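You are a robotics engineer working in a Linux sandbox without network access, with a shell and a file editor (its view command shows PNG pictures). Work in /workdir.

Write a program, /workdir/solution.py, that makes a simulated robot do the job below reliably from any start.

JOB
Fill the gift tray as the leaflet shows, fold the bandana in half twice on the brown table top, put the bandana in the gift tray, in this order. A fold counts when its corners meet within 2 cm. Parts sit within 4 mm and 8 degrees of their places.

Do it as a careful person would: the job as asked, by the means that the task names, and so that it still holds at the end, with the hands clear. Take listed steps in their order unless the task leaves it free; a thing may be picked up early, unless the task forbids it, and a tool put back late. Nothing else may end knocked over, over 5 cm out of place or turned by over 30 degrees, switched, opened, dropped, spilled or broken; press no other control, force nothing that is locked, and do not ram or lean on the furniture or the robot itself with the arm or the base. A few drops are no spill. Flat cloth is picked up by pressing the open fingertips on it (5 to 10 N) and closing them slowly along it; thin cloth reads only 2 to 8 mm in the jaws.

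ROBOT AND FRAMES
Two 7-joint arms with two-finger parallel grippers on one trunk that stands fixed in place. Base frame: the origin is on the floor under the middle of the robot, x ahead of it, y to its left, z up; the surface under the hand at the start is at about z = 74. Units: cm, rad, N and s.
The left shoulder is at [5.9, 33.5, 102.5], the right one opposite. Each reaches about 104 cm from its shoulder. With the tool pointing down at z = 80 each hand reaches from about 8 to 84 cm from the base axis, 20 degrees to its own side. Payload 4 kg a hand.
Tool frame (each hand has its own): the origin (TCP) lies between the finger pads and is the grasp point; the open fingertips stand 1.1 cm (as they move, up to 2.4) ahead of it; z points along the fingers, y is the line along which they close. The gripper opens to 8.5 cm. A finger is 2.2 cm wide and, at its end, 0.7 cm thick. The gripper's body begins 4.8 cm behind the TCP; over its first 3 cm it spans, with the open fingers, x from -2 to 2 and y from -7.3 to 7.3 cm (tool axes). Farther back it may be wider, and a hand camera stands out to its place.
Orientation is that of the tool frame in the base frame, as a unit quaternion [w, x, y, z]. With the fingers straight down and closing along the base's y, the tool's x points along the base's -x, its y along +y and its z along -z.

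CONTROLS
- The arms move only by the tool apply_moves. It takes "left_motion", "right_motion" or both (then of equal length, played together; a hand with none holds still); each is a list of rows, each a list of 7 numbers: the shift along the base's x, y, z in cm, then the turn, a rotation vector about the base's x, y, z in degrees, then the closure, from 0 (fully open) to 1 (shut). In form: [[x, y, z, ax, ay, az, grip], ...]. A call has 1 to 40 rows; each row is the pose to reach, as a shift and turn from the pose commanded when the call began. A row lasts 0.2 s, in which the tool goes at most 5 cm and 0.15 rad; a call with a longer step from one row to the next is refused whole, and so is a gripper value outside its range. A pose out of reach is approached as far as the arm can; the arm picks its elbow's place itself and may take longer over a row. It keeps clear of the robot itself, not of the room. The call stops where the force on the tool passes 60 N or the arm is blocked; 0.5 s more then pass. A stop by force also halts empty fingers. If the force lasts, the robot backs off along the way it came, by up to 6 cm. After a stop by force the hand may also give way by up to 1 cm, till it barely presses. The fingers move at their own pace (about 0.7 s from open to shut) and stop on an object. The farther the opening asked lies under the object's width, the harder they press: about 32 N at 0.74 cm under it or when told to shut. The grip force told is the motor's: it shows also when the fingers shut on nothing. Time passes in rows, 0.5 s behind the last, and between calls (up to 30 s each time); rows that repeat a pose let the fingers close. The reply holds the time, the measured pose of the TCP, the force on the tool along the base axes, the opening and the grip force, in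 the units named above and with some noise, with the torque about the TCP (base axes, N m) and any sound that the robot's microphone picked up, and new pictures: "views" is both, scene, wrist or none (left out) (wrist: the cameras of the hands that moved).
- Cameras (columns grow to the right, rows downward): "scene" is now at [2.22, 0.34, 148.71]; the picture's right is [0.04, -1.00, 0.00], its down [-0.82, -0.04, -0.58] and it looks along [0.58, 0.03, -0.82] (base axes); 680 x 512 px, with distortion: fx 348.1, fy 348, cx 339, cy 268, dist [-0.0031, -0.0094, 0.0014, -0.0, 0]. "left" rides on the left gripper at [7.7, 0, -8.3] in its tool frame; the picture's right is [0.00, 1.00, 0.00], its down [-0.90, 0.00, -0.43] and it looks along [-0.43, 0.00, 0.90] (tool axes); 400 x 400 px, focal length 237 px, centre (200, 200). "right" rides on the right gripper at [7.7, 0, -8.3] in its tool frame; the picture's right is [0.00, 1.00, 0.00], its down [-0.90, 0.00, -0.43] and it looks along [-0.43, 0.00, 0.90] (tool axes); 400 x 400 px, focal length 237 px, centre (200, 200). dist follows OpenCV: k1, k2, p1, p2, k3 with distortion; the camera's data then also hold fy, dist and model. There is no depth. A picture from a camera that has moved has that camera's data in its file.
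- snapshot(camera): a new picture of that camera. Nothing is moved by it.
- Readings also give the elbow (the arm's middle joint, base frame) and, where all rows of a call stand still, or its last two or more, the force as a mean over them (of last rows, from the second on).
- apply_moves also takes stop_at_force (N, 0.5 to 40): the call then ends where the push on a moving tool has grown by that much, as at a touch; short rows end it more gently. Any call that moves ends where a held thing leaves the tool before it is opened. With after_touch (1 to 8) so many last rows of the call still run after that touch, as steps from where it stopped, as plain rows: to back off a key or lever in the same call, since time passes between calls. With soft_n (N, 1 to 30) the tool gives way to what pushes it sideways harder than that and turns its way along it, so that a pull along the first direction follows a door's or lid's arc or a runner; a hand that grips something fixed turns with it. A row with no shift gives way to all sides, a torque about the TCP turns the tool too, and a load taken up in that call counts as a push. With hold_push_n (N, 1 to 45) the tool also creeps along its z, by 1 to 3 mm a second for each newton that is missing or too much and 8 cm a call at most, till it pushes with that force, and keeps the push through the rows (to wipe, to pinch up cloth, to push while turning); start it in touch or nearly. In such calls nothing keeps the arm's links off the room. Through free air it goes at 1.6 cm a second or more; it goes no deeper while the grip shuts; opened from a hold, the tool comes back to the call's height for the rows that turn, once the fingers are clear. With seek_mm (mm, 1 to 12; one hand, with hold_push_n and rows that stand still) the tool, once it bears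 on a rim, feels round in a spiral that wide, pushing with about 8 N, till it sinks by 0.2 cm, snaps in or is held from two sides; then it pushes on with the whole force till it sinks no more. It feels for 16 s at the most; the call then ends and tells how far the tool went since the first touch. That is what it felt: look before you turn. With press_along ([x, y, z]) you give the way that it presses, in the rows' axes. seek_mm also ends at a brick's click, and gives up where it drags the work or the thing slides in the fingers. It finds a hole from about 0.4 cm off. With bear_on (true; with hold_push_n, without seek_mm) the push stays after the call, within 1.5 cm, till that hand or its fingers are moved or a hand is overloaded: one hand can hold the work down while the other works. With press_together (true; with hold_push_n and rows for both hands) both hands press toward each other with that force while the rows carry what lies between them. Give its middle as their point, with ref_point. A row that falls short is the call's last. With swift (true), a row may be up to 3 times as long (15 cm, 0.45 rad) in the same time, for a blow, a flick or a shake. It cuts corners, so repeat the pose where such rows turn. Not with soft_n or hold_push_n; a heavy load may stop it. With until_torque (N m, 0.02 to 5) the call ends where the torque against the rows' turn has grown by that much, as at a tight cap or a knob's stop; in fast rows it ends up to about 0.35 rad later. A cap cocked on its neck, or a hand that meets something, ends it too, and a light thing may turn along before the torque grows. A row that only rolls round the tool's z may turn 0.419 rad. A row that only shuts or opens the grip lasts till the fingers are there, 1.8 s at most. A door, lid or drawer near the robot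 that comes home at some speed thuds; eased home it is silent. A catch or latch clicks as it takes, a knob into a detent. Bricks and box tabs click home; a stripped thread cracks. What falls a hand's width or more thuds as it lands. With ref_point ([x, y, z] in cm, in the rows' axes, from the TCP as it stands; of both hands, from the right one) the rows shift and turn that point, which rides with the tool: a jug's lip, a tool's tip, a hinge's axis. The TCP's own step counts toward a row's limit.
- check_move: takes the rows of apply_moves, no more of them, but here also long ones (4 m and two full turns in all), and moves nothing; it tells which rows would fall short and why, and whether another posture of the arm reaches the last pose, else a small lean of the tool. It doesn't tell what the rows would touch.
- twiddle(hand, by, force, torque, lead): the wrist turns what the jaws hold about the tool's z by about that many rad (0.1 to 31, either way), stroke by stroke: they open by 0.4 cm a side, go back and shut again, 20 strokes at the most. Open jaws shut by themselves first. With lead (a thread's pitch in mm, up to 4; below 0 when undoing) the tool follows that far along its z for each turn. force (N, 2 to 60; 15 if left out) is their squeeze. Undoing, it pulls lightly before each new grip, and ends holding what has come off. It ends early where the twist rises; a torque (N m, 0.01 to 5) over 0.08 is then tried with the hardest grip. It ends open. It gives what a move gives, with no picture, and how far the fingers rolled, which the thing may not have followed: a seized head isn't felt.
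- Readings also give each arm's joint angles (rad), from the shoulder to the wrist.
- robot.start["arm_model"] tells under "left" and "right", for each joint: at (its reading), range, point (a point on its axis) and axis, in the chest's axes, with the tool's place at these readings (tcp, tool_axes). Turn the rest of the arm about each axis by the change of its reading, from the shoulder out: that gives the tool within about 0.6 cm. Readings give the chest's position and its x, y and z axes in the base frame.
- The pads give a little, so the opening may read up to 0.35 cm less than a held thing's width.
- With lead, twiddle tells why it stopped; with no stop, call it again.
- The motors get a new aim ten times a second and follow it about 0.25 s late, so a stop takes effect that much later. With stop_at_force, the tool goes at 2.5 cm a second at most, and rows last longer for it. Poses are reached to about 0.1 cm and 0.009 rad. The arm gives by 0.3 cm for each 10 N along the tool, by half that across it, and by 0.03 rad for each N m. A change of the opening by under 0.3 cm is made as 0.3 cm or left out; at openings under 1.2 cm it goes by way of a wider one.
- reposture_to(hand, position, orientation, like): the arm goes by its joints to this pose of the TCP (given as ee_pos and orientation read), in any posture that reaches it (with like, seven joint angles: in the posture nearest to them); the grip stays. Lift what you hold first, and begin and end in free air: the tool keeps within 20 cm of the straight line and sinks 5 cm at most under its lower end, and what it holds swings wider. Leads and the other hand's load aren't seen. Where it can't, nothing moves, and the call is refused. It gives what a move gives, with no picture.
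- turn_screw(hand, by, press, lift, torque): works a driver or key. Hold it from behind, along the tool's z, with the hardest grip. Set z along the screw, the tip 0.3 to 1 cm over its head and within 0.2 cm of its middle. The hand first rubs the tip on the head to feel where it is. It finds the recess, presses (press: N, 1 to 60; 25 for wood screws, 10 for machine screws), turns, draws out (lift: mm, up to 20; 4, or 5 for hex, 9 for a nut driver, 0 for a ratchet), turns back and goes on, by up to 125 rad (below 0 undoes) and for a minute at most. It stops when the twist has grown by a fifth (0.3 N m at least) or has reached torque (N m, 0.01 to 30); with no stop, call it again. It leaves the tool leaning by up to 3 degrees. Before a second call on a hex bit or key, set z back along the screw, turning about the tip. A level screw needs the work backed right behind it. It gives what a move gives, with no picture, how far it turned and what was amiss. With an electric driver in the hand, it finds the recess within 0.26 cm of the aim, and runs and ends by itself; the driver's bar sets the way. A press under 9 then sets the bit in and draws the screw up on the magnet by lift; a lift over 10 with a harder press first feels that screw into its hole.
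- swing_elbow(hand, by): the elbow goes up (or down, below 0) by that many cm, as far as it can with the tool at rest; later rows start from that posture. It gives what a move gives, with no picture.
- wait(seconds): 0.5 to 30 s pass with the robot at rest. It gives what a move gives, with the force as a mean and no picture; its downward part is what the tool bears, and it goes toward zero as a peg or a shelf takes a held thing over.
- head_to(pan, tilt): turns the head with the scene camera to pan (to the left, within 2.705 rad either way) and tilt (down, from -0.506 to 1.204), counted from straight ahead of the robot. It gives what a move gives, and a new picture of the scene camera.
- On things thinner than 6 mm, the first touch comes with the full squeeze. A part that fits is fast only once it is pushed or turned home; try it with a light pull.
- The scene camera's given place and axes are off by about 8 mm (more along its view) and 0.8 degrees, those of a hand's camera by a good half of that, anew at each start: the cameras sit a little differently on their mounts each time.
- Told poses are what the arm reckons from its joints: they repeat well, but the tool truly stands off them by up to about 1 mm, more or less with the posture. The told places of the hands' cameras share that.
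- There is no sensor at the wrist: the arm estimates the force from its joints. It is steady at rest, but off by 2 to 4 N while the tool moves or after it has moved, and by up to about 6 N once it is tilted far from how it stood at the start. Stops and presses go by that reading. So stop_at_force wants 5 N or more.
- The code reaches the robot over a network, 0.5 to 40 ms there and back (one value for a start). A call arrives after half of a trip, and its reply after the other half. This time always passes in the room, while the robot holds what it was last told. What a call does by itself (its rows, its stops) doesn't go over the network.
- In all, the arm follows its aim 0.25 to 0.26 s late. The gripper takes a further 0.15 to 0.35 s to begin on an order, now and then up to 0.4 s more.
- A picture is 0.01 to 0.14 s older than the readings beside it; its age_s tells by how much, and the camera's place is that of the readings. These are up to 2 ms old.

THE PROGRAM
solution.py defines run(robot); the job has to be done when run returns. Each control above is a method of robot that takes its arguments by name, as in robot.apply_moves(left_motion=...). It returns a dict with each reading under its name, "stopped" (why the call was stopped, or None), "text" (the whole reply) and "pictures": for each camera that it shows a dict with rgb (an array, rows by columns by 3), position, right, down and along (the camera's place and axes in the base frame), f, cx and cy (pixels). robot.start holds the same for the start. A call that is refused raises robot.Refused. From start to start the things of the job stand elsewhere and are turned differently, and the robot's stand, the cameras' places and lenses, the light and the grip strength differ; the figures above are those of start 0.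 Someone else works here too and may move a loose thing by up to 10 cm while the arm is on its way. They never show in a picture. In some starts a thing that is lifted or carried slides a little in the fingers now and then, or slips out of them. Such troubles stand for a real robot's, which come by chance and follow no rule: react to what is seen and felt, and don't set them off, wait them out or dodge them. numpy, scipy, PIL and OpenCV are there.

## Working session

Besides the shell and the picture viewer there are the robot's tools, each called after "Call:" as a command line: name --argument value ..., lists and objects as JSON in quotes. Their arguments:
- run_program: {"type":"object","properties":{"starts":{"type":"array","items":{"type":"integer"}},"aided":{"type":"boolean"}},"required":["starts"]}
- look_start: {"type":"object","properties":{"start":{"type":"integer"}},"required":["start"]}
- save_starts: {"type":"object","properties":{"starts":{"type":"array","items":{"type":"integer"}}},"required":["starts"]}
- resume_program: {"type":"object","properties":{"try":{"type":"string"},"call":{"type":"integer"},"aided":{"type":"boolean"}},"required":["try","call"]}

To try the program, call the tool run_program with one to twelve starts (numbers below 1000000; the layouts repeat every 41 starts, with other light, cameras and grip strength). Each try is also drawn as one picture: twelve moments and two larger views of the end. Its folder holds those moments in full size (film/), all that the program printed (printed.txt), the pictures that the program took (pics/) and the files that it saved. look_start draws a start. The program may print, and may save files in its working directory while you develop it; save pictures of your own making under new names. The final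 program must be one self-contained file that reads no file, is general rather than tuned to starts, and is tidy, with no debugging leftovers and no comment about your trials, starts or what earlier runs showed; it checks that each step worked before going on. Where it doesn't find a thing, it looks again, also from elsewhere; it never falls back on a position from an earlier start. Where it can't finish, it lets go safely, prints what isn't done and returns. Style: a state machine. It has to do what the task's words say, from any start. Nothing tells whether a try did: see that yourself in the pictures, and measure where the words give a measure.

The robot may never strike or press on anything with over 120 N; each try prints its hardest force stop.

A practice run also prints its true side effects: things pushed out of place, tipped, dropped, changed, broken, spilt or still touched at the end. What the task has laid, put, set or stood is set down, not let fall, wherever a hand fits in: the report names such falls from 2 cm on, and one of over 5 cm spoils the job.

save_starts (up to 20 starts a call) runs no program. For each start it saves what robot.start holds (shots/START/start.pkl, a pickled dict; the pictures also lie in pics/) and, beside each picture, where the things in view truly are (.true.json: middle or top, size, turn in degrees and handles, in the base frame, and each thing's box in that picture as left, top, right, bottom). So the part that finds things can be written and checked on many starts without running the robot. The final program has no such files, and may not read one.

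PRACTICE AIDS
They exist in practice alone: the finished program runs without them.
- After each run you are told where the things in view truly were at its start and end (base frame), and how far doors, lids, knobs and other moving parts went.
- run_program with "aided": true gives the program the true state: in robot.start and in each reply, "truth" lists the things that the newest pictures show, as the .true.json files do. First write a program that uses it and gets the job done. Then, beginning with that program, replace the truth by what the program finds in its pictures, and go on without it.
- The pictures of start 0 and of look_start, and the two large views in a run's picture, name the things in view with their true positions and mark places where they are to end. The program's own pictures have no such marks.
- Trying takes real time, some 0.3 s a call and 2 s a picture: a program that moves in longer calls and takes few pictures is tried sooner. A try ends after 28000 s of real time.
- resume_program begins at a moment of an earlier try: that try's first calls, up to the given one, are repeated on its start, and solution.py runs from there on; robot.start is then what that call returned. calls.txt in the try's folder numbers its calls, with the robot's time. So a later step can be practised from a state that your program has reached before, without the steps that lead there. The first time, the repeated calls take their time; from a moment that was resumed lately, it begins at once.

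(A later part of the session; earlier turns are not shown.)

```bash
cd /workdir && cat src/e_scene.py
```

```text
# ---------------------------------------------------------------- knowing where things are

CRUISE = 89.                                        # the TCP's height on its way over the table
PARTS = ('divider', 'insert', 'yellow', 'green', 'blue', 'pink', 'pot', 'gold ring', 'silver ring')


def hand_points(opening):
    """Points on the fingers, and on the rest of the hand with its camera, in the tool frame."""
    fingers = []
    for back in (0, .6, 1.3, 2, 2.8, 3.6, 4.4, 5.2, 6, 7):
        thick, half = np.interp(back, (0, 3.6, 4.6, 6), (.75, 1.45, 2.6, 3.1)), np.interp(back, (3.2, 4.2), (1.1, 1.9))
        fingers += [(x * half, side * (opening / 2 + y * thick), tip_reach(opening) - back)
                    for x in (-1, 0, 1) for y in (0, .5, 1) for side in (-1, 1)]
    palm = list(itertools.product((-2, 0, 2), (-2, 0, 2), (-4.8,))) + list(itertools.product((-4, 0, 4), (-6.5, -3, 0, 3, 6.5), (-8,)))
    camera = list(itertools.product((5.8, 7.7, 9.7), (-1.8, 0, 1.8), (-7.5, -11)))
    wrist = [(7.5 * x, 5 * y, z) for x, y, _ in map(towards, range(0, 360, 30)) for z in (-13, -18, -24)]
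    return np.array(fingers), np.array(palm + camera + wrist, float)


def in_reach_of_view(spots):
    return (np.abs(spots[:, 0] - 70) < 45) & (np.abs(spots[:, 1] + 8) < 78)


class Scene:
    """Where the things are, and the looks and ways by which the hands find them."""

    def __init__(self, body):
        self.body, self.things = body, make_things()
        self.placed, self.hosts = {}, {}            # each thing's pose, and for a seated part what it sits in
        self.last_seen, self.askew = {}, None       # where a lost part was, and a part whose pose is known only roughly
        self.tray, self.insert, self.leaflet, self.left_hand = (self.things[name] for name in ('tray', 'insert', 'leaflet', 'left hand'))

    def others(self, *things):
        return {thing: pose for thing, pose in self.placed.items() if thing not in things}

    def put(self, thing, pose):
        """Notes a thing's new pose; what sits in it goes along."""
        if thing in self.placed:
            change = pose @ self.placed[thing].inv
            for rider in [rider for rider, host in self.hosts.items() if host is thing]:
                self.put(rider, change @ self.placed[rider])
        self.placed[thing] = pose

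    def riders(self, thing):
        direct = [rider for rider, host in self.hosts.items() if host is thing]
        return direct + [further for rider in direct for further in self.riders(rider)]

    def left_holds_part(self):
        return self.left_hand in self.placed and self.body.holds('left')

    def clearance(self, points, *ignored):
        """The least distance from the points to any thing but the ignored ones, up to 3 cm."""
        least, middle = 3., points.mean(0)
        extent = norm((points - middle)[:, :2], axis=1).max()
        for thing, pose in self.others(*ignored).items():
            if thing.name in ('leaflet', 'left hand') or norm((pose.p - middle)[:2]) < extent + thing.radius + 5:
                least = min(least, thing.distance(points, pose).min())
        return least

    def floor(self, spots):
        """The height of what a thing would rest on at these places: the tray's floor or the table."""
        if self.tray not in self.placed:
            return TABLE
        local = self.placed[self.tray].inv(np.c_[spots[:, :2], np.zeros(len(spots))])
        return TABLE + TRAY_WALL * (np.abs(local[:, :2]) < np.divide(TRAY_SIZE, 2)).all(1)

    def on_table(self, points):
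        """Whether the points lie over the stretch of table that the things first took up."""
        return ((points[:, :2] > self.table[0]) & (points[:, :2] < self.table[1])).all()

    def on_bare_table(self, points):
        return self.on_table(points) and all(cv2.pointPolygonTest(self.cloth_outline, p, True) < -3 for p in points[:, :2].astype(float).tolist())

    # ---- ways

    def off_the_leaflet(self, stance):
        """The stance, drawn back from the leaflet far enough for the hand to turn there."""
        if self.leaflet not in self.placed:
            return stance
        pose = self.placed[self.leaflet]
        offset, back = stance.p - pose.p, level(pose.R[:, 2])
        near = offset @ back + 13 - .45 * (stance.p[2] - 8 - TABLE)
        return stance.but(by=-back * near) if near > 0 and abs(offset @ pose.R[:, 0]) < 36 else stance

    def way(self, start, goal, cruise=CRUISE):
        """Up, across and down from one stance to another."""
        low, high = (stance.but(z=max(stance.p[2], cruise)) for stance in (start, goal))
        way = [low, self.off_the_leaflet(low), self.off_the_leaflet(high).but(opening=goal.opening), high, goal]
        return [b for a, b in zip([start] + way, way) if norm(a.p - b.p) + abs(a.yaw - b.yaw) > .05] or [goal]

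    def travel(self, hand, goal, cruise=CRUISE, rest=1):
        self.body.move(hand, *self.way(self.body.stance(hand), goal, cruise), rest=rest)

    def park(self, *hands):
        """Takes hands out to their sides, clear of the things and of the head's view."""
        for hand in hands:
            now, p = self.body.stance(hand), vec(26, 68 if hand == 'left' else -68, 100)
            clear = self.off_the_leaflet(now.but(z=94)).but(z=max(now.p[2], 94))
            if norm(clear.p - now.p) > 2:
                self.body.go({hand: self.way(now, clear)})
            rest = Stance(p, self.body.arms[hand].bearing(p) + 180)
            try:
                self.body.reposture(hand, rest)
            except self.body.robot.Refused:
                self.body.go({hand: [Stance(p * (1.8, .7, 1), clear.yaw, opening=clear.opening)]})
                self.body.reposture(hand, rest)

    def unwind(self):
        """Sets the right arm straight if its wrist has come to bend over backward."""
        if self.body.joints('right')[5] < -.2 and not self.body.holds('right'):
            self.park('right')

    def look(self, point, height, yaw=None, hand='right'):
        """A picture from over a point, with the wrist turned as near to yaw (from the arm's bearing) as it can be."""
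        self.unwind()
        arm, now = self.body.arms[hand], self.body.stance(hand)
        bearing, outward = arm.bearing(point), level(point - arm.shoulder)
        yaw = np.clip(now.yaw - bearing, 50, 310) if yaw is None else yaw
        for lean, spin in sorted(itertools.product((0, 10, 20, 30, 40, 50, -15), (0, 30, -30, 70, -70, 120, -120)),
                                 key=lambda choice: 2.5 * abs(choice[0]) + abs(choice[1])):
            stance = Stance(point, bearing + yaw + spin, outward * lean, now.opening)
            stance = stance.but(by=-stance.tool.R[:, 2] * height)
            if (ARM_SPAN[0] < arm.span(stance.tool) < ARM_SPAN[1]
                    and self.clearance(stance.tool(np.vstack(hand_points(now.opening)))) > 2
                    and self.body.can_go(hand, self.way(now, stance))):
                self.travel(hand, stance)
                return self.body.view(hand)
        raise Trouble('there is no place to look from')

    # ---- finding

    def settle(self, views, thing, pose, play=ON_THE_TABLE):
        """A resting thing's pose refined on the edges in the pictures, how many of them agree, and their share."""
        def refined(start):
            placed = {**self.placed, thing: start}
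            placed.update({rider: start @ self.placed[thing].inv @ self.placed[rider] for rider in self.riders(thing)})
            agreeing, share = fit(views, placed, {thing: (start, play)})[thing]
            return placed[thing], agreeing, share

        best = refined(pose)
        for _ in range(2):
            if not .3 < best[2] < .9:
                break
            shifts = [best[0].R @ towards(angle) * thing.grain / 2 for angle in range(0, 360, 90)]
            other = max((refined(best[0].shifted(at_height(shift, 0))) for shift in shifts), key=lambda result: result[1])
            if other[1] < 1.1 * best[1]:
                break
            best = other
        return best

    def readings(self, thing, pose):
        """The poses that a thing's colours can't tell from this one and that are worth trying: turned by a half or a quarter."""
        middle = Frame(pose(thing.solids[0].mid * UP))
        angles = (0, 90, 180, 270) if thing.on_its_flank(pose) else (0, 180) if thing.radius > 10 else (0,)
        poses = [middle @ frame(yaw=angle) @ middle.inv @ pose for angle in angles]
        if thing.name in ('tray', 'divider'):
            return [max(poses, key=lambda turned: turned.R[:, 0] @ self.placed.get(thing, pose).R[:, 0])]
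        return poses

    def find(self, thing, views, near=None, within=14., fallen=False):
        """Searches the pictures for a thing, upright unless it may have fallen, and keeps its pose if it shows well enough."""
        open_tray = [self.tray] if fallen and thing.looks[0].colour != 'pale' else []
        finder, refuted = Finder(thing, views, self.others(thing, *self.riders(thing), *open_tray)), []
        floor = self.floor if thing is not self.tray else lambda spots: TABLE

        def allowed(spots):
            chosen = in_reach_of_view(spots) if near is None else norm((spots - near)[:, :2], axis=1) < within
            return np.all([chosen] + [norm((spots - spot)[:, :2], axis=1) > thing.radius for spot in refuted], 0)

        for attempt in range(3):
            needed = (.65 if thing is self.tray else .78) if views[0].camera.calibrated else .42 + .15 * attempt
            guesses, fits = list(filter(None, (finder.search(allowed, floor, rest) for rest in thing.rests[:None if fallen else 1]))), []
            for pose, coloured in guesses:
                for flip in self.readings(thing, pose) if coloured > .35 else ():
                    fits.append(self.settle(views, thing, flip))
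                    print('  found', thing.name, round(coloured, 2), fits[-1][1], round(fits[-1][2], 2), fits[-1][0].p, round(heading(fits[-1][0].R[:, 0]), 1), fits[-1][0].R[2])  #D
            fits = [(agreeing * share, pose) for pose, agreeing, share in fits if share > needed and agreeing >= 12]
            if fits:
                self.put(thing, max(fits, key=lambda entry: entry[0])[1])
                return True
            refuted += [pose.p for pose, _ in guesses[:1]]
        return False

    def find_askew(self, thing, views, near):
        """Searches the pictures for a part that lies tilted or on top of other things. Its pose is then known only roughly."""
        finder, fits = Finder(thing, views, self.others(thing, self.insert, *[self.tray] * (thing.looks[0].colour != 'pale'))), []
        guesses = (finder.search(lambda spots: norm((spots - near)[:, :2], axis=1) < 16, None, rest) for rest in thing.rests[:3] * 2)
        for guess, coloured in filter(None, guesses):
            for start in [guess @ frame(yaw=roll) for roll in (0, 45, 90, 135)] if thing.name in POCKET_X else self.readings(thing, guess):
                pose, agreeing, share = self.settle(views, thing, start, ANYHOW)
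                points = pose(thing.points)
                print('  askew', thing.name, round(coloured, 2), agreeing, round(share, 2), pose(thing.solids[0].mid), pose.R[2], round(self.clearance(points, self.insert), 2))  #D
                if coloured > .5 and share > .55 and points[:, 2].min() > TABLE - .5 and self.clearance(points, self.insert) > -.45:
                    fits.append((agreeing * share * coloured, pose))
        if fits:
            self.placed[thing], self.askew = max(fits, key=lambda entry: entry[0])[1], thing
            print('! askew', thing.name, self.placed[thing](thing.solids[0].mid), self.placed[thing].R[2])  #D
        return bool(fits)

    def confirm(self, thing, view, strict=False):
        """Whether the picture shows a thing about where it is thought to be; if so, its pose is refined."""
        pose, agreeing, share = self.settle([view], thing, self.placed[thing])
        print('  confirm', thing.name, agreeing, round(share, 2), pose.p - self.placed[thing].p)  #D
        if strict or norm(pose.p - self.placed[thing].p) > .6:
            if agreeing < 40 or share < .8:
                return False
        elif agreeing < 15 or share < (.55 if thing is self.tray else .68):
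            return False
        self.put(thing, pose)
        return True

    def update(self, view, wanted=None):
        """Checks the wanted part and the loose ones in plain view. False if one has been moved: it is sought, or else forgotten."""
        unmoved = True
        for thing in [self.things[name] for name in PARTS]:
            if thing in self.placed and thing not in self.hosts and thing is not self.askew and not (thing is wanted and self.left_holds_part()):
                points = self.placed[thing](thing.points)
                plain = norm(points.mean(0) - view.eye.p) < 32 and view.sees(points, self.others(thing)).mean() > .7
                if (plain or thing is wanted) and not self.confirm(thing, view):
                    before = self.placed[thing]
                    if not self.find(thing, [view], before.p, fallen=True):
                        print('! lost', thing.name)  #D
                        self.forget(thing, before.p)
                    unmoved &= thing in self.placed and alike(self.placed[thing], before, thing)
        return unmoved

    def locate(self, *things):
        """Seeks those of the parts whose places are not known."""
        for thing in things * 2:
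            if thing not in self.placed:
                self.seek(thing)

    def seek(self, thing):
        """Looks for a part from place after place: first where it was, then all over the table."""
        near, edge = self.last_seen.get(thing), self.table[0, 0]
        places = [(vec(edge + 10 + 20 * row, 15 - 24 * k, TABLE), 26, 100 + 160 * ((row + k) % 2)) for row in (0, 1) for k in range(4)]
        places.sort(key=lambda place: norm(place[0] - (self.home if near is None else near)))
        views = []
        for point, height, yaw in ([] if near is None else [(near, 17, 180), (near, 24, 100), (near, 20, 260)]) + places:
            views.append(self.look(at_height(point, TABLE), height, yaw))
            if self.find(thing, views[-2:], fallen=near is not None):
                return self.update(views[-1])
        if near is None or not self.find_askew(thing, views[:3], near):
            raise Trouble(f'the {thing.name} is nowhere to be seen')

    def track_tray(self):
        """Makes sure of the tray's place, and seeks it if it has been moved. Gives the picture that showed it."""
        for height, yaw in ((24, None), (30, 120), (30, 240)):
            view = self.look(self.placed[self.tray].p, height, yaw)
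            if self.confirm(self.tray, view) or self.find(self.tray, [view], self.placed[self.tray].p):
                return view
        raise Trouble('the tray is not to be seen')

    def forget(self, thing, near):
        """Notes that a part is not where it should be, and about where to seek it."""
        self.placed.pop(thing, None)
        self.hosts.pop(thing, None)
        self.last_seen[thing], self.askew = near, None if thing is self.askew else self.askew

    def overview(self, large, attempt):
        """Finds the large things and the leaflet from the head, with both hands out of the way."""
        self.park(*HANDS)
        for pan, tilt in np.roll([(-.1, .95), (-.45, .85), (.25, 1.05)], -attempt, 0).tolist():
            self.body.robot.head_to(pan=pan, tilt=tilt)
            view, self.placed = self.body.view('scene'), {}
            if all(self.find(thing, [view]) for thing in large):
                leaflet = find_leaflet(view, self.placed)
                if leaflet:
                    self.placed[self.leaflet] = leaflet
                    return view
        raise Trouble('the tray, its divider and insert, and the leaflet are not all to be seen')

    def calibrate(self, views, things):
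        """Finds the error of a camera's mount from its pictures of large things."""
        camera, matches = views[0].camera, []
        rough = dict(self.placed)
        for view, thing in itertools.product(views, things):
            kept = self.placed[thing]
            if view.sees(kept(thing.points), {}).mean() > .75 and self.find(thing, [view], kept.p, 4):
                if angle_between(self.placed[thing].R[:, 0], rough[thing].R[:, 0]) < 8:
                    matches.append(Match(view, thing, self.placed, 1))
                else:
                    self.placed[thing] = kept
        priors = {thing: (self.placed[thing], ON_THE_TABLE) for thing in things}
        for sigma in (40, 10, 3):
            solve(matches, self.placed, priors, sigma, camera)
        camera.calibrated = True
        for thing in things:
            fit(views, self.placed, priors, camera, (3, 2))
            self.placed[thing] = self.settle(views, thing, self.placed[thing])[0]
        return fit(views, self.placed, priors, camera, (3, 2, 1.4, 1, 1))

    def survey(self, attempt):
        """Finds all things to a fraction of a millimetre, and the errors of the right hand's and the head's cameras with them."""
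        self.body.cameras.update(right=Camera(), scene=Camera())
        large = [self.insert, self.things['divider'], self.tray]
        overview = self.overview(large, attempt)
        from_afar = [Match(overview, thing, self.placed, 1) for thing in large]
        middle, tray = self.placed[self.insert].p, self.placed[self.tray].p
        self.home = middle
        looks = (tray, 27, 170), (middle + (-3, -3, 0), 28, 80), (middle, 14, 110), (middle, 14, 250), (middle + (-3, 8, 0), 28, 280)
        views = [self.look(point, height, yaw + 25 * attempt * (-1) ** attempt) for point, height, yaw in looks]
        views[0].take_colours_from(self.placed[self.tray])
        result = self.calibrate(views, large)
        print('mount', views[0].camera.mount, [(t.name, r) for t, r in result.items()])  #D
        if min(share for _, share in result.values()) < .62:
            raise Trouble('the pictures do not agree with one another')
        for sigma in (30, 8, 2):
            solve(from_afar, self.placed, {thing: (self.placed[thing], np.eye(6) * 1e9) for thing in large}, sigma, overview.camera)
        self.placed[self.leaflet] = find_leaflet(overview, self.others(self.leaflet)) or self.placed[self.leaflet]
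        ribs = rib_signs(views, self.placed, self.tray)
        print('ribs', ribs)  #D
        if ribs < 1:
            self.placed[self.tray] = self.placed[self.tray].turned((0, 0, 180))
        for name in ('green', 'blue', 'pink', 'yellow', 'pot', 'gold ring', 'silver ring'):
            self.find(self.things[name], views)
        known = [thing for thing in self.placed if thing is not self.leaflet]
        fit(views, self.placed, {thing: (self.placed[thing], ON_THE_TABLE) for thing in known}, views[0].camera, (2, 1.4, 1))
        print('mount', views[0].camera.mount)  #D
        self.map_table(overview)

    def map_table(self, overview):
        _, labels, blobs, _ = cv2.connectedComponentsWithStats(overview.cloth().astype(np.uint8))
        rows, columns = np.nonzero(labels == 1 + blobs[1:, cv2.CC_STAT_AREA].argmax())
        cloth = overview.ground(np.c_[columns, rows], TABLE)
        taken = np.vstack([cloth] + [pose(thing.points) for thing, pose in self.placed.items()])
        self.cloth_middle, self.cloth_outline = cloth.mean(0), cv2.convexHull(cloth[:, :2].astype(np.float32))
        self.table = np.array([taken.min(0), taken.max(0)])[:, :2]
        grid = np.array(list(itertools.product(range(25, 90, 3), range(-80, 30, 3), [TABLE])))
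        self.table_spots = np.array([spot for spot in grid if self.on_bare_table(spot[None])])
```

```bash
cd /workdir && sed -n 1,310p src/f_parts.py
```

```text
# ---------------------------------------------------------------- handling the parts

PAD_DEPTH = .9                                      # a part is held this far behind the fingertips
EASY_REACH = 68.                                    # from the shoulder, with the fingers straight down
SLACK, RELEASE = 1.6, 1.1                           # how much wider than a part the fingers open to take and to leave it
HANDOVER = vec(50, 0, 92)                           # where the hands meet to turn a long part over
WALL_OPENING = 1.8                                  # their opening over a wall of the tray
NUDGES = (0, 0), (.07, 0), (-.12, .06), (.1, -.14), (.1, .16), (-.14, -.12), (.27, 0), (-.27, 0)    # to feel for a small part's seat


class Seat:
    """Where a part belongs: its host, its pose there, how deep it goes in and how far above the floor it is let go."""

    def __init__(self, host, pose, depth, early=0.):
        self.host, self.pose, self.depth, self.early = host, pose, depth, early


SEATS = {
    'divider': Seat('tray', frame(0, SLOT_Y, TRAY_WALL), TRAY_HEIGHT - TRAY_WALL),
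    'insert': Seat('tray', frame(0, INSERT_Y, TRAY_WALL), TRAY_HEIGHT - TRAY_WALL, early=1.1),   # no finger fits beside it
    **{name: Seat('insert', frame(x, 0, INSERT_TOP - POCKET_DEPTH), POCKET_DEPTH) for name, x in POCKET_X.items()},
    'pot': Seat('insert', frame(WELL_X, 0, INSERT_TOP - WELL_DEPTH), WELL_DEPTH),
    'gold ring': Seat('insert', frame(PEG_X, 0, INSERT_TOP), PEG_TOP - INSERT_TOP),
    'silver ring': Seat('insert', frame(PEG_X, 0, INSERT_TOP + RING_HEIGHT), PEG_TOP - INSERT_TOP - RING_HEIGHT)}


def lead_in(name, attempt):
    """The poses by which a part passes the rim of its seat, from where its foot is level with that rim."""
    if name == 'divider':
        # One end, then the other, sweeps across its slot as it sinks; the first end is kept against its wall.
        end, poses = vec(-10.45, 0, 0), []
        for t in np.linspace(0, 1, 37):
            poses.append(Frame((.2, .22 * np.sin(6 * np.pi * t), .25 - .8 * t), turn((0, -3, 0))))
        for t in np.linspace(0, 1, 37):
            poses.append(Frame((-.2 - .2 * t, 0, -.55 - .1 * t), turn((0, 2.4 * (t - 1), (.9 + .3 * attempt) * np.sin(6 * np.pi * t)))))
        return [Frame(end) @ pose @ Frame(-end) for pose in poses]
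    if name == 'insert':
        # Its outer edge dips in first and is laid against the wall, which leaves the other one clear of the ribs.
        edge = vec(0, 2.8, 0)
        return [Frame(edge + (0, y, z), turn((roll, 0, 0))) @ Frame(-edge)
                for y, z, roll in ((-.15, 1, -6), (-.15, -.3, -6), (.35, -.35, -6), (.45, -.8, 0))]
    return [Frame((*NUDGES[attempt], z)) for z in (.4, -.5)]


# Where a part may be gripped: the point between the pads, the line they close along, the width, and a cost.
ALONG, ACROSS = vec(1, 0, 0), vec(0, 1, 0)
GRIPS = {
    'divider': [((x, 0, z), ACROSS, 1.2, cost + z - 1.9) for x, cost in ((-2.2, 0), (-4.5, 1), (2.5, 2.5), (5, 3.5)) for z in (1.9, 2.6)],
    'insert': [((x, 0, z), side * ACROSS, 5.6, abs(x) / 3 + 3.65 - z) for x in (0, 2, -2, 4, -4) for z in (3.65, 2.5) for side in (1, -1)],
    **dict.fromkeys(POCKET_X, [((0, 0, 2.85), ACROSS, 1.6, 0), ((0, 0, 3.15), ACROSS, 1.6, .5),
                               ((0, 0, 2), ACROSS, 1.6, 1), ((0, 0, 2.4), ALONG, 2.4, 1.5), ((0, 0, 1.7), ALONG, 2.4, 3)]),
    'pot': [((0, 0, 2.75), ACROSS, 3.2, 0), ((0, 0, 3.05), ACROSS, 3.2, .7), ((0, 0, 1.9), ACROSS, 3.2, 1)],
    **dict.fromkeys(('gold ring', 'silver ring'), [((0, 0, 1.15), ACROSS, 2.6, 0), ((0, 0, 1.45), ACROSS, 2.6, .8),
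                                                   ((0, 0, 1.7), ACROSS, 2.6, 2)])}


# How far a gripped part may be off (cm, degrees) while it still stands, once it hangs, and when it has slid down.
STANDING, HANGING, SLID = ((.2, .06, .04), (.4, .5, .5)), ((.2, .06, .02), (.4, 1.5, .5)), ((.05, .06, .5), (.4, 1.5, .5))


def upper_face(pose):
    """The outward direction, in a long part's own frame, of the face that is uppermost."""
    return max((ACROSS, -ACROSS, UP, -UP), key=lambda face: pose.R[2] @ face)


def face_hold(thing, face, x, side, angle=0, depth=PAD_DEPTH):
    """The tool in a long part's frame when the fingers straddle one of its faces, and the width between them."""
    box, closing = thing.solids[0], side * np.cross(ALONG, face)
    fingers, width = turn(closing * angle) @ -face, 2 * np.abs(closing) @ box.half
    point = box.mid + face * box.half + x * ALONG
    return Frame(point + fingers * (depth - tip_reach(width)), np.c_[np.cross(closing, fingers), closing, fingers]), width


class Plan:
    """How a part is taken and where it goes: the tool in the part's frame at either end, and the spin of the part."""

    def __init__(self, thing, width, hold, taking, spin, goal, purpose):
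        self.thing, self.width, self.hold, self.taking, self.spin, self.goal = thing, width, hold, taking, spin, goal
        self.purpose = purpose                      # 'seat', 'set down' or 'turn over'
        # The fingers follow a miniature down to its narrow cap, should it slide. The insert would crush in a hard grip.
        self.squeeze = 0 if thing.name == 'divider' or thing.name in POCKET_X else width - .35
        self.opening = min(width + SLACK + angle_between(hold.R[:, 1], taking.R[:, 1]) / 25, WIDE_OPEN)

    def fits(self, body, hand):
        """Whether a hand holds something of the part's width."""
        return body.holds(hand) and abs(body.width(hand) - self.width + .1) < .35


class Planner:
    """Chooses how the right hand grips a thing so that it can both take it and leave it."""

    def __init__(self, body, scene):
        self.body, self.scene, self.arm = body, scene, body.arms['right']

    def strain(self, tool):
        """How awkward a tool pose is for the arm."""
        lean, span = angle_between(tool.R[:, 2], -UP), max(self.arm.span(tool), self.arm.span(tool.shifted(7 * UP)))
        if lean > 62 or span > ARM_SPAN[1] or self.arm.span(tool) < ARM_SPAN[0]:
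            return np.inf
        twist = (heading(-tool.R[:, 0]) - self.arm.bearing(tool.p)) % 360 - 180
        return (lean / 18) ** 2 + (twist / 140) ** 4 + max(span - 68, 0) / 3

    def room(self, thing, pose, tool, openings):
        """How far the hand stays from the table and from other things as it goes in and out."""
        fingers, rest = (np.vstack(group) for group in zip(*map(hand_points, openings)))
        points = tool(np.vstack([fingers, rest]))
        swept = np.vstack([points, points + 2 * UP, points + 4.5 * UP, points - 2.5 * tool.R[:, 2], points - 5 * tool.R[:, 2]])
        return min(self.scene.clearance(swept, thing), thing.distance(tool(rest), pose).min()), points[:, 2].min() - TABLE

    def crowding(self, *grasp):
        beside, below = self.room(*grasp)
        return .25 / beside if min(beside, below) > .12 else np.inf

    def holds(self, thing):
        """The ways to hold a thing: cost, the tool in the thing's frame, and the width between the pads."""
        standing = upright(self.scene.placed[thing])
        if thing.radius > 10 and not standing:
            face = upper_face(self.scene.placed[thing])
            for x, side, angle, depth in itertools.product((0, 3.5, -3.5), (1, -1), (0, 15, -15, 30, -30), (1.6, .95, .6)):
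                yield (abs(x) / 2 - 2 * depth, *face_hold(thing, face, x, side, angle, depth))
            return
        for (point, closing, width, cost), back in itertools.product(GRIPS[thing.name], (0,) if standing else (0, .35, .7, 1.15)):
            cost = cost if standing else abs(point[2] - thing.solids[0].mid[2])
            for angle in (0, 10, -10, 20, -20, 30, -30, 45, -45, 60, -60, 75, -75, 90, -90, 105, -105, 120, -120, 135, -135):
                fingers = turn(closing * angle) @ -UP
                axes = np.c_[np.cross(closing, fingers), closing, fingers]
                yield cost + back, Frame(point + fingers * (PAD_DEPTH - back - tip_reach(width)), axes), width
        if thing.name == 'insert':
            # At the end of the arm's reach the fingers lean across it: one lies on its upper edge, the other's tip on its side.
            for x, side, skew in itertools.product((0, 3, -3), (1, -1), (10, -10, 18, -18)):
                axes = turn((skew, 0, 0)) @ frame(yaw=90 - 90 * side).R @ FINGERS_DOWN
                down = PAD_DEPTH + 5.6 * np.sin(np.radians(abs(skew)))
                tips = vec(x, -2.8 * np.sign(skew), INSERT_TOP - down)
                width = 5.6 * np.cos(np.radians(skew)) + down * np.sin(np.radians(abs(skew)))
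                yield 2 + abs(x) / 3, Frame(tips + axes @ (0, side * np.sign(skew) * width / 2, -tip_reach(width)), axes), width

    def takings(self, thing, hold, width):
        """The tool poses that lead to a hold, with their costs: the narrow divider squares itself to leaning fingers."""
        pivot = Frame((0, 0, tip_reach(width) - PAD_DEPTH))
        return [(hold @ pivot.turned((skew, 0, 0)) @ pivot.inv, 2 * bool(skew) + abs(skew) / 8)
                for skew in ((0, 12, -12, 22, -22, 32, -32) if width < 1.3 else (0,))]

    def devise(self, thing, goals, purpose='seat'):
        """The easiest plan that takes a part to one of the goals (pose, cost); None if there is none."""
        pose, queue, order = self.scene.placed[thing], [], itertools.count()
        spins = thing.spins if upright(pose) or thing.radius < 10 else (0,)
        for cost, hold, width in self.holds(thing) if goals else ():
            picks = sorted(((c + self.strain(pose @ frame(yaw=spin) @ taking), spin, taking) for spin in spins
                            for taking, c in self.takings(thing, hold, width)), key=lambda entry: entry[0])
            if picks[0][0] < np.inf:
                places = sorted(((c + 1.5 * self.strain(goal @ hold), goal) for goal, c in goals), key=lambda entry: entry[0])
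                heapq.heappush(queue, (cost + picks[0][0] + places[0][0], next(order), (cost, hold, width, picks, places)))
        tried, reached = 0, {}
        while queue and queue[0][0] < np.inf and tried + len(reached) < 200:
            total, _, entry = heapq.heappop(queue)
            if isinstance(entry, Plan):
                take, leave = self.stances(entry)
                key = entry.taking, entry.spin
                if key not in reached:
                    reached[key] = self.joints_at(take)
                tried += reached[key] is not None
                if reached[key] is not None and self.arm.follow(reached[key], [take] + self.scene.way(take, leave)) is not None:
                    print('  plan', thing.name, round(total, 1), entry.hold.p, 'lean', *[s.lean for s in self.stances(entry)], 'yaw', *[round(s.yaw) for s in self.stances(entry)])  #D
                    return entry
                continue
            cost, hold, width, picks, places = entry
            places = [(c + self.crowding(thing, goal, goal @ hold, (width, width + RELEASE)), goal) for c, goal in places[:16] if c < np.inf]
            for c, spin, taking in picks[:16] if min(c for c, _ in places) < np.inf else []:
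                plans = [(d, Plan(thing, width, hold, taking, spin, goal, purpose)) for d, goal in places if c + d < np.inf]
                if plans:
                    c += self.crowding(thing, pose, pose @ frame(yaw=spin) @ taking, (width, plans[0][1].opening))
                for d, plan in plans:
                    take, leave = self.stances(plan)
                    heapq.heappush(queue, (cost + c + d + abs(take.yaw - leave.yaw) / 400, next(order), plan))
        return None

    def choose(self, thing):
        """A plan that seats a part or turns a long one over; failing that, one that stands it in a better place, or lays it there."""
        pose, plan = self.scene.placed[thing], None
        standing = upright(pose)
        if standing and thing is not self.scene.askew:
            plan = self.devise(thing, self.seat_goals(thing), 'seat')
        elif not standing and thing.radius > 10:
            plan = self.devise(thing, [(pose, 0)], 'turn over')
        for rest in thing.rests[:1 if standing else None]:
            plan = plan or self.devise(thing, self.free_goals(thing, rest), 'set down')
        return plan

    def pushes(self, thing):
        """The pushes that keep a part on the table and off the other things: a cost, the point pushed, the direction and the length.

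        A push is good if it leaves the part in reach and with room around it. Pushed at an end, a long part turns."""
        scene, pose, box = self.scene, self.scene.placed[thing], thing.solids[0]
        wrists = np.array([hold((0, 0, -WRIST_TO_TCP)) for _, hold, _ in self.holds(thing) if (pose.R @ hold.R)[2, 2] < -.7] or [box.mid])
        points, below = thing.points[::2], [scene.insert] * (thing is scene.askew)
        least, long = min(scene.clearance(pose(points), thing, *below) - .05, .4), thing.radius > 10
        for end, aside, length in itertools.product((0, -1, 1) if long else (0,), range(0, 360, 90 if long else 30), (2.5, 4.5, 7)):
            point, pivot = (pose(box.mid * UP + end * share * box.half[0] * ALONG) for share in (.85, -.45))
            ahead = towards(heading(pose.R[:, 0]) + aside)
            rate = np.degrees(np.cross(point - pivot, ahead)) * UP / max(norm(point - pivot), 1) ** 2
            way = [Frame(pivot, turn(rate * k)) @ Frame(-pivot) @ pose if end else pose.shifted(k * ahead) for k in np.linspace(0, length, 6)[1:]]
            rooms = [scene.clearance(step(points), thing, *below) for step in way]
            nearer = ahead @ level(point - self.arm.shoulder) < -.7
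            if (aside % 180 or not end) and min(rooms) > least and (nearer or scene.on_table(point[None] + (length + 3) * ahead)):
                span = norm(way[-1](wrists) - self.arm.shoulder, axis=1).min()
                yield max(span - 56, 0) + 3 / max(rooms[-1], .1) - length / 5, point, ahead, length

    def shove(self, thing):
        """The stances from and to which the fingertips push a part a little way."""
        scene, pose, options = self.scene, self.scene.placed[thing], []
        for cost, point, ahead, length in sorted(self.pushes(thing), key=lambda push: push[0])[:24]:
            opening = min(.7 * thing.radius, 6) * (norm(point - pose(thing.solids[0].mid * UP)) < 1)
            hand, outward = np.vstack(hand_points(opening)), level(point - self.arm.shoulder)
            heights = [scene.floor(point[None])[0] + .35] + [point[2]] * (thing is scene.askew)
            for lean, spin, z in itertools.product((0, 15, 30, 45), (0, 180), heights):
                on_part = self.arm.stance(Stance.by_tips(point, heading(ahead) + spin, outward * lean, opening).tool, opening)
                on_part = on_part.but(by=(z - on_part.tool(hand)[:, 2].min()) * UP)
                start = next(stance for stance in (on_part.but(by=-back * ahead) for back in np.arange(1, 40, .5))
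                             if thing.distance(np.vstack([stance.tool(hand) + up * UP for up in (0, 1.5, 3)]), pose).min() > .6)
                way = [start.but(by=k * ahead) for k in np.linspace(0, length + .7, 4)]
                if self.strain(start.tool) < np.inf and all(scene.clearance(stance.tool(hand), thing) > .2 for stance in way):
                    options.append((cost + self.strain(start.tool) / 3, start, way[-1]))
        for _, start, end in sorted(options, key=lambda option: option[0])[:30]:
            if self.body.can_go('right', scene.way(self.body.stance('right'), start) + [end]):
                return start, end
        raise Trouble(f'there is no way to grip or push the {thing.name}')

    def stances(self, plan):
        taken = self.scene.placed[plan.thing] @ frame(yaw=plan.spin)
        return self.arm.stance(taken @ plan.taking, plan.opening), self.arm.stance(plan.goal @ plan.hold, plan.squeeze)

    def joints_at(self, take):
        """The arm's joint angles once it has gone in to take a part; None if it can't get there."""
        now = self.body.stance('right')
        return self.arm.follow(self.body.joints('right'), [now] + self.scene.way(now, take.but(by=-7 * take.tool.R[:, 2])) + [take])

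    def seat_goals(self, thing):
        seat = SEATS[thing.name]
        pose = (self.scene.placed[self.scene.things[seat.host]] @ seat.pose).shifted(seat.early * UP)
        return [(pose @ frame(yaw=spin), 0) for spin in thing.spins]

    def free_goals(self, thing, rest=Frame()):
        """Free places in easy reach, on the table or in the tray, where a part may be left to be gripped anew.

        One that is left lying points its top aside and a little toward the arm, with room for the leaning hand that is to stand it up."""
        scene, goals, hand = self.scene, collections.defaultdict(list), np.vstack(hand_points(4.5))
        spots = np.vstack([scene.table_spots, scene.placed[scene.tray]((0, BED_Y, 0))])
        for spot, z in zip(spots, scene.floor(spots)):
            cost = (norm((spot - self.arm.shoulder)[:2]) - 54) ** 2 / 80
            for yaw in range(0, 360, 30) if cost < 3 and scene.clearance(at_height(spot, TABLE + 2)[None], thing) > 2.9 else ():
                pose = frame(spot[0], spot[1], z, yaw) @ rest
                points, top = pose(thing.points[::3]), pose.R[:, 2]
                askew = 0 if upright(pose) else angle_between(top, level(self.arm.shoulder - spot))
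                if askew < 110 and scene.on_bare_table(points):
                    needed = [at_level(points, TABLE + 2.5)]
                    if not upright(pose):
                        needed.append(Stance.by_tips(pose((0, 0, 1.7)), heading(top), -45 * top, 4.5).tool(hand))
                    room = scene.clearance(np.vstack(needed), thing)
                    goals[yaw] += [(pose, cost + 6 / room + abs(askew - 75) / 15)] if room > 1.5 else []
        return [goal for group in goals.values() for goal in sorted(group, key=lambda goal: goal[1])[:8]]


class Handler(Planner):
    """Picks and places rigid things with the right hand."""

    def __init__(self, body, scene):
        super().__init__(body, scene)
        self.plan = self.grip = None                # grip: the held part in the tool frame
        self.tray_home = None                       # where the tray stood before the hand first moved it

    def take(self, plan):
        """Looks at the part once more from close by, and grips it. False if it has to be planned anew."""
        body, scene, thing = self.body, self.scene, plan.thing
        take, expected = self.stances(plan)[0], scene.placed[thing]
        scene.travel('right', take.but(by=-7 * take.tool.R[:, 2]))
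        if not scene.update(body.view('right'), thing) or not alike(scene.placed[thing], expected, thing):
            return False
        pose = min((scene.placed[thing] @ frame(yaw=spin) for spin in thing.spins),
                   key=lambda pose: norm(turn_of(pose.R @ (expected @ frame(yaw=plan.spin)).R.T)))
        take = Stance.of(pose @ plan.taking, take.yaw, take.opening)
        body.move('right', take.but(by=-4 * take.tool.R[:, 2]))
        body.go({'right': [take]}, step=.5, rest=1, stop_at_force=7)
        tool = body.tool('right')
        if norm(tool.p - take.p) < .45:
            body.grip('right', plan.squeeze)
        print('  take', tool.p - take.p, 'width', body.width('right'), body.reading['right_grasp_force'])  #D
        if not (body.holds('right') if thing is scene.askew else plan.fits(body, 'right')):
            self.let_go(plan.opening, -take.tool.R[:, 2])
            if thing is scene.askew:
                scene.forget(thing, pose.p)
            return False
        squared = tool @ plan.taking.inv @ plan.hold
        self.plan, self.grip = plan, Frame(squared.inv(pose.p) * (1, 0, 1) + plan.hold.inv.p * ACROSS, plan.hold.R.T)
        view = body.view('right')
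        self.inspect(view, STANDING)                # later, a picture could not tell a part off sideways from one slid down
        if thing.name == 'pot' and not lid_shows(view, view.tool @ self.grip):
            print('! pot reversed')  #D
            scene.placed[thing] = pose @ lying((180, 0, 0), 3.2)
            self.let_go(plan.opening, -take.tool.R[:, 2])
            return False
        return True

    def lift(self):
        self.withdraw_left()
        self.scene.forget(self.plan.thing, self.body.tool('right').p)
        self.body.move('right', self.body.stance('right').but(by=1.5 * UP), step=.75)

    def push(self, thing):
```

```bash
cd /workdir && sed -n 311,600p src/f_parts.py
```

```text
        start, end = self.shove(thing)
        self.scene.travel('right', start.but(by=4 * UP))
        if not self.body.go({'right': [start]}, step=.5, rest=1, stop_at_force=9):
            self.body.go({'right': [end]}, step=.5, stop_at_force=12)
        now = self.body.stance('right')
        self.body.move('right', now.but(by=level(start.p - end.p) + .5 * UP), now.but(by=level(start.p - end.p) + 7 * UP), step=2)
        self.scene.forget(thing, self.scene.placed[thing].p + now.p - start.p)
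        print('! pushed', thing.name, start.p, now.p, start.lean)  #D

    def turn_over(self):
        """Rolls the held part by a quarter turn and gives it to the left hand, from which it can be gripped anew from above."""
        body, scene, thing = self.body, self.scene, self.plan.thing
        body.move('right', body.stance('right').but(z=max(body.tool('right').p[2], HANDOVER[2])), rest=1)
        self.inspect(body.view('right'))
        face, now = upper_face(body.tool('right') @ self.grip), body.stance('right')
        rising = UP if face @ ACROSS else -self.plan.hold.R[:, 1]
        axes = np.array([np.cross(rising, face), -face, rising])
        goal = Frame(HANDOVER - axes @ thing.solids[0].mid, axes)
        giving = Stance.of(goal @ self.grip.inv, 90, self.plan.squeeze)
        holds = [face_hold(thing, -face, -7.3 * axes[0, 0], side, depth=1.2)[0] for side in (1, -1)]
        taking = body.arms['left'].stance(max((goal @ hold for hold in holds), key=lambda tool: tool.R[0, 0]), self.plan.opening)
        body.move('right', *scene.way(now, Stance(giving.p, max(giving.yaw, 80), opening=giving.opening)), giving, rest=1)
        scene.travel('left', taking.but(by=-6 * taking.tool.R[:, 2]))
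        body.move('left', taking, step=.8, rest=1)
        body.grip('left', self.plan.squeeze)
        scene.placed[scene.left_hand] = body.tool('left')
        if not self.plan.fits(body, 'left'):
            self.withdraw_left()
            raise Trouble(f'the left hand has missed the {thing.name}')
        scene.placed[thing] = goal
        self.let_go(self.plan.opening, -giving.tool.R[:, 2])
        print('! handed over', thing.name, body.width('left'), body.reading['left_force'])  #D

    def withdraw_left(self):
        """The left hand leaves a part that it has been holding up."""
        if self.scene.placed.pop(self.scene.left_hand, None):
            self.body.grip('left', min(self.body.width('left') + SLACK, WIDE_OPEN))
            stance = self.body.stance('left')
            self.body.move('left', stance.but(by=-12 * stance.tool.R[:, 2]), step=2)
            self.scene.park('left')

    def let_go(self, opening, away=UP):
        self.body.grip('right', opening)
        self.grip, stance = None, self.body.stance('right')
        self.body.move('right', stance.but(by=2.5 * away), stance.but(by=7 * away), step=2, rest=1)

    def inspect(self, view, play=HANGING, suspect=False):
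        """Measures how the part sits in the fingers: as it was, or slid down or swung about the pads since."""
        thing, tool, pose = self.plan.thing, view.tool, view.tool @ self.grip
        if not self.body.holds('right'):
            raise Trouble(f'the {thing.name} has slipped from the fingers')
        if self.plan.width < 1.3:                   # the divider's swing and height hardly show, and are found by touch
            pose, play = pose @ frame(divider_slip(view, pose)), (STANDING[0], (.4, .03, .5))
        axes = np.c_[np.cross(tool.R[:, 1], UP), tool.R[:, 1], UP]
        pads = tool @ Frame((0, 0, tip_reach(self.plan.width) - PAD_DEPTH))

        def fitted(swing, drop):
            placed = {**self.scene.placed, thing: (pads @ Frame(R=turn((0, swing, 0))) @ pads.inv @ pose).shifted(-drop * UP)}
            agreeing, share = fit([view], placed, {thing: (placed[thing], freedom(*(SLID if drop else play), axes))})[thing]
            return agreeing * share * (1 - abs(swing) / 100 - .25 * bool(drop)), share, placed[thing]

        fits, drops = [fitted(0, 0)], (0, .35, .7, 1.05, 1.4, 1.8, 2.2, 2.6)
        if play is HANGING and fits[0][1] < .85:
            fits += [fitted(0, drop) for drop in drops[1:]]
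        if play is HANGING and (suspect or max(share for _, share, _ in fits) < .65):
            fits += [fitted(swing, drop) for swing in (0, 7, -7, 16, -16, 28, -28) for drop in (-.4,) + drops]
        _, share, found = max(fits, key=lambda entry: entry[0])
        grip = self.grip  #D
        if share > .55:
            self.grip = tool.inv @ found
        print('  held', round(_), round(share, 2), self.grip.p - grip.p, turn_of(self.grip.R @ grip.R.T))  #D
        if play is HANGING and norm(self.grip.p - grip.p) > .2: print('! slid in hand', thing.name, self.grip.p - grip.p, round(share, 2))  #D

    def measure(self, host, suspect=False):
        """Fits the held part and its host in the same picture, so that the camera's errors drop out."""
        scene, view = self.scene, self.body.view('right')
        self.inspect(view, suspect=suspect)
        placed = {**scene.placed, self.plan.thing: view.tool @ self.grip}
        agreeing, share = fit([view], placed, {host: (placed[host], freedom((.3, .3, .05), (.1, .1, 2)))})[host]
        print('  host', agreeing, round(share, 2), placed[host].p - scene.placed[host].p, turn_of(placed[host].R @ scene.placed[host].R.T))  #D
        if agreeing >= 20 and share > .65:
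            scene.put(host, placed[host])
        return share > .5

    def stance_for(self, pose):
        """The stance that has the held part at this pose."""
        return Stance.of(pose @ self.grip.inv, self.arm.stance(self.plan.goal @ self.plan.hold, 0).yaw, self.plan.squeeze)

    def touch_down(self, pose, force=6):
        """Lowers the held part on a pose until it bears. Tells how far above that pose it then is."""
        goal = self.stance_for(pose)
        self.body.go({'right': [goal.but(by=-.5 * UP)]}, step=.25, stop_at_force=force)
        return self.body.tool('right').p[2] - goal.p[2]

    def felt(self, short):
        """Takes note that the held part hangs lower than was thought."""
        self.grip = self.grip.shifted(self.body.tool('right').R.T @ (-short * UP))

    def can_leave(self, goal):
        tool, width = goal @ self.grip.inv, self.plan.width
        return self.strain(tool) < np.inf and min(self.room(self.plan.thing, goal, tool, (width, width + RELEASE))) > -.12

    def set_down(self):
        """Stands the held part on a free place."""
        scene, plan, thing = self.scene, self.plan, self.plan.thing
        self.body.move('right', self.body.stance('right').but(z=CRUISE), rest=1)
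        self.inspect(self.body.view('right'))
        goals = sorted(self.free_goals(thing), key=lambda goal: goal[1] + self.strain(goal[0] @ self.grip.inv))
        for plan.goal in sorted([plan.goal] * (plan.purpose != 'seat') + [goal for goal, _ in goals], key=lambda goal: not self.can_leave(goal)):
            above = self.stance_for(plan.goal.shifted(2.5 * UP))
            if self.body.can_go('right', scene.way(self.body.stance('right'), above)):
                scene.travel('right', above)
                short = self.touch_down(plan.goal)
                print('! set down', thing.name, plan.goal.p, round(short, 2))  #D
                scene.placed[thing] = plan.goal
                return self.let_go(min(plan.width + SLACK, WIDE_OPEN))
        raise Trouble(f'there is no place to set the {thing.name} down')

    def level_divider(self, spin):
        """Presses the divider on the tray's end wall, which swings it level in the fingers and tells how low it hangs."""
        wall = self.scene.placed[self.scene.tray] @ frame(0, (TRAY_SIZE[1] - TRAY_WALL) / 2, TRAY_HEIGHT) @ spin
        self.grip = Frame(self.grip.p, self.plan.hold.R.T)
        self.scene.travel('right', self.stance_for(wall.shifted(4 * UP)))
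        short = self.touch_down(wall.shifted(-.8 * UP), 18) - .8
        print('  level', round(short, 2), self.body.reading['right_force'])  #D
        self.felt(np.clip(short + .05, -.5, .5))

    def steering(self, thing):
        """How a small part is moved aside as it sinks: against the arm's give, and so that it takes the insert to its place."""
        tray, off = self.scene.placed[self.scene.tray], self.misfit(self.scene.insert)[0][0]
        return -tray.R[:, 0] * np.clip(off, -.25, .25) * ('ring' not in thing.name) - .1 * level(self.body.tool('right').p - self.arm.shoulder)

    def seat(self):
        """Carries the held part to its seat and sets it in. False if it is still held, and needs another grip."""
        body, scene, plan = self.body, self.scene, self.plan
        thing, seat = plan.thing, SEATS[plan.thing.name]
        host = scene.things[seat.host]
        spin, small = Frame(R=(scene.placed[host] @ seat.pose).R.T @ plan.goal.R), host is scene.insert
        first_grip = self.grip

        def from_rim(pose):
            return (scene.placed[host] @ seat.pose).shifted(seat.depth * UP) @ spin @ pose

        for attempt in range(len(NUDGES) if small else 3):
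            if thing.name == 'divider':
                if not attempt:
                    scene.travel('right', self.stance_for(from_rim(frame(z=10))))
                    self.measure(host)
                self.level_divider(spin)
            if not (attempt and small):
                scene.travel('right', self.stance_for(from_rim(frame(z=4 if small else 10))))
                if not self.measure(host, attempt > 0):
                    raise Trouble(f'the {host.name} is not where it was')
            body.move('right', self.stance_for(from_rim(frame(z=1.5 if small else 2.5))), step=2, rest=1)
            if small:
                self.measure(host, attempt % 3 == 2)
            if not self.can_leave(from_rim(frame(z=seat.early - seat.depth))):
                print('! cannot leave', thing.name)  #D
                return False
            way = [self.stance_for(from_rim(pose)) for pose in lead_in(thing.name, attempt)]
            aside = (way[-1].p - self.stance_for(from_rim(Frame())).p) * (1, 1, 0)
            steer = self.steering(thing) if small else 0
            bottom = from_rim(frame(z=seat.early - seat.depth)).shifted(aside + steer)
            if body.go({'right': way[:1]}, step=.4, rest=1, stop_at_force=6) or \
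                    body.go({'right': way[1:]}, step=.15, stop_at_force=6 if small else 14):
                short = body.tool('right').p[2] - self.stance_for(bottom).p[2]
            else:
                short = self.touch_down(bottom.shifted(.5 * bool(seat.early) * UP)) + .5 * bool(seat.early)
                for force in (9, 13)[:1 if small else 2]:
                    if .3 < short < max(.8, seat.depth - seat.early - .8):
                        short = self.touch_down(bottom.shifted(.5 * UP), force) + .5
            print('  seat', thing.name, round(short, 2), body.reading['right_force'])  #D
            if short < .7:
                scene.put(host, scene.placed[host].shifted(steer + .1 * level(bottom.p - self.arm.shoulder) if small else .7 * aside))
                scene.placed[thing], scene.hosts[thing] = scene.placed[host] @ seat.pose @ spin, host
                self.let_go(plan.width + RELEASE)
                return True
            print('! rim', thing.name, attempt, round(short, 2))  #D
            if small:                               # on the rim the part's height is felt: it is no higher than at first
                self.felt(max(short - seat.depth + .05, (body.tool('right').R @ (self.grip.p - first_grip.p))[2]))
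            body.move('right', self.stance_for(from_rim(frame(z=1.5 if small else 4))), step=1)
        return False

    def misfit(self, thing):
        """How far a part is off its seat, in the seat's axes, and by how many degrees it is turned or tipped from it."""
        seat = SEATS[thing.name]
        miss = (self.scene.placed[self.scene.things[seat.host]] @ seat.pose).inv @ self.scene.placed[thing]
        return miss.p, min(norm(turn_of(miss.R @ frame(yaw=spin).R)) for spin in thing.spins) * (len(thing.spins) < 3)

    def sits(self, thing, views):
        """Whether one of the pictures shows a part in its seat."""
        scene, expected = self.scene, self.scene.placed[thing]
        for view in views:
            if scene.hosts[thing] is scene.insert:
                scene.confirm(scene.tray, view, strict=True)
            scene.confirm(scene.hosts[thing], view)
            if scene.confirm(thing, view):
                shift, angle = self.misfit(thing)
                print('  sits', thing.name, shift, round(angle, 1))  #D
                if abs(shift[1]) < .3 and (angle < 1.5 if thing.name == 'divider' else angle < 8 and abs(shift[0]) < .6):
                    return True
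                scene.put(thing, expected)
        return False

    def looks_at(self, thing):
        """Pictures of a part that has just been left: from where the hand is, which won't do for the divider, and from the sides."""
        stance = self.body.stance('right')
        yaw = stance.yaw - self.arm.bearing(stance.p)
        if thing.name != 'divider':
            yield self.body.view('right')
        for spin in sorted((90, -90), key=lambda spin: abs(yaw + spin - 180)):
            yield self.scene.look(self.scene.placed[thing].p, 17, (yaw + spin) % 360)

    def centre_insert(self):
        """Slides the insert to its place, by a part that sits in it."""
        scene = self.scene
        for thing in [scene.things[name] for name in ('pot', *POCKET_X)]:
            plan = self.devise(thing, [(scene.placed[thing] @ frame(yaw=spin), 0) for spin in thing.spins])
            if plan and self.take(plan):
                shift = -1.2 * self.misfit(scene.insert)[0][0] * scene.placed[scene.tray].R[:, 0]
                self.body.move('right', self.body.stance('right').but(by=shift), step=.1, rest=1)
                scene.put(scene.insert, scene.placed[scene.insert].shifted(shift))
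                return self.let_go(plan.width + RELEASE)

    # ---- the tray

    def tray_way(self, goal):
        """The poses by which the tray slides to a goal; None if something is in its way."""
        scene, pose = self.scene, self.scene.placed[self.scene.tray]
        way = [pose.shifted(t * (goal.p - pose.p)).turned(t * turn_of(goal.R @ pose.R.T)) for t in np.linspace(0, 1, 7)]
        room = [scene.clearance(step(scene.tray.edges[:, :3]), scene.tray, *scene.riders(scene.tray)) for step in way]
        return way if min(room) > min(2, room[0] - .1) else None

    def nearer_poses(self):
        """Poses of the tray that bring all its places into easy reach, the nearest first; none if they are in reach."""
        pose = self.scene.placed[self.scene.tray]
        places = pose([(POCKET_X['yellow'], INSERT_Y, 0), (PEG_X, INSERT_Y, 0)])

        def excess(shift):
            return norm((places + shift - self.arm.shoulder)[:, :2], axis=1).max() - EASY_REACH

        shifts = [length * towards(angle) for length in range(1, 17) for angle in range(100, 261, 10) if excess(0) > 1.5]
        return [pose.shifted(shift) for shift in sorted(shifts, key=lambda s: norm(s) + 4 * max(excess(s), 0))]

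    def turned_poses(self):
        """Poses of the tray that are turned and shifted from its own, the nearest first."""
        changes = sorted(itertools.product(range(-90, 91, 15), range(-12, 17, 4)), key=lambda change: abs(change[0]) + 4 * abs(change[1]))
        return [self.scene.placed[self.scene.tray].turned(angle * UP).shifted(vec(x, 0, 0)) for angle, x in changes[1:]]

    def wall_grips(self, way):
        """The hand's stances along a way of the tray, for each grip on a wall that will do, the easiest first."""
        tray, half, options = self.scene.tray, (np.array(TRAY_SIZE) - TRAY_WALL) / 2, []
        grips = [((side * half[0], y), 90) for side in (-1, 1) for y in (-10, -5, 0)]
        grips += [((x, side * half[1]), 0) for side in (-1, 1) for x in (-6, 0, 6)]
        for (point, yaw), flip, lean in itertools.product(grips, (0, 180), (0, 25, -25)):
            axes = frame(yaw=yaw + flip).R @ turn((0, lean, 0)) @ FINGERS_DOWN
            tools = [pose @ Frame(vec(*point, 1.6) - axes[:, 2] * tip_reach(0), axes) for pose in way]
            lever = norm(np.cross(tools[0].p - way[0].p, way[-1].p - way[0].p)) / max(norm(way[-1].p - way[0].p), 5)
            cost = self.strain(tools[0]) + self.strain(tools[-1]) + lever / 4
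            if cost < np.inf:
                stances = [self.arm.stance(tools[0], 0)]
                for tool in tools[1:]:
                    stances.append(Stance.of(tool, stances[-1].yaw, 0))
                options.append((cost + self.crowding(tray, way[0], tools[0], (WALL_OPENING,)), stances))
        return [stances for cost, stances in sorted(options, key=lambda option: option[0]) if cost < np.inf]

    def slide_tray(self, goals):
        """Takes the tray by a wall and slides it over the table, to the first of the goals that it can get to."""
        body, scene, pose = self.body, self.scene, self.scene.placed[self.scene.tray]
        for way in itertools.islice(filter(None, map(self.tray_way, goals)), 8):
            for stances in self.wall_grips(way):
                take = stances[0].but(opening=WALL_OPENING)
                if not body.can_go('right', scene.way(body.stance('right'), take.but(by=7 * UP)) + stances):
                    continue
                scene.travel('right', take.but(by=7 * UP))
                if not scene.confirm(scene.tray, body.view('right')):
                    raise Trouble('the tray is not where it was')
                body.move('right', take.but(by=3 * UP))
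                if not body.go({'right': [take]}, step=.5, stop_at_force=7):
                    self.tray_home = self.tray_home or pose
                    body.grip('right', 0)
                    body.go({'right': stances[1:]}, step=.8, rest=1)
                    now = body.stance('right')
                    scene.put(scene.tray, min(zip(way, stances), key=lambda step: norm(step[1].p - now.p))[0])
                    print('! slid', pose.p[:2], round(heading(pose.R[:, 0])), way[-1].p[:2], round(heading(way[-1].R[:, 0])), now.lean)  #D
                return self.let_go(WALL_OPENING)
        raise Trouble('the tray cannot be moved')
```

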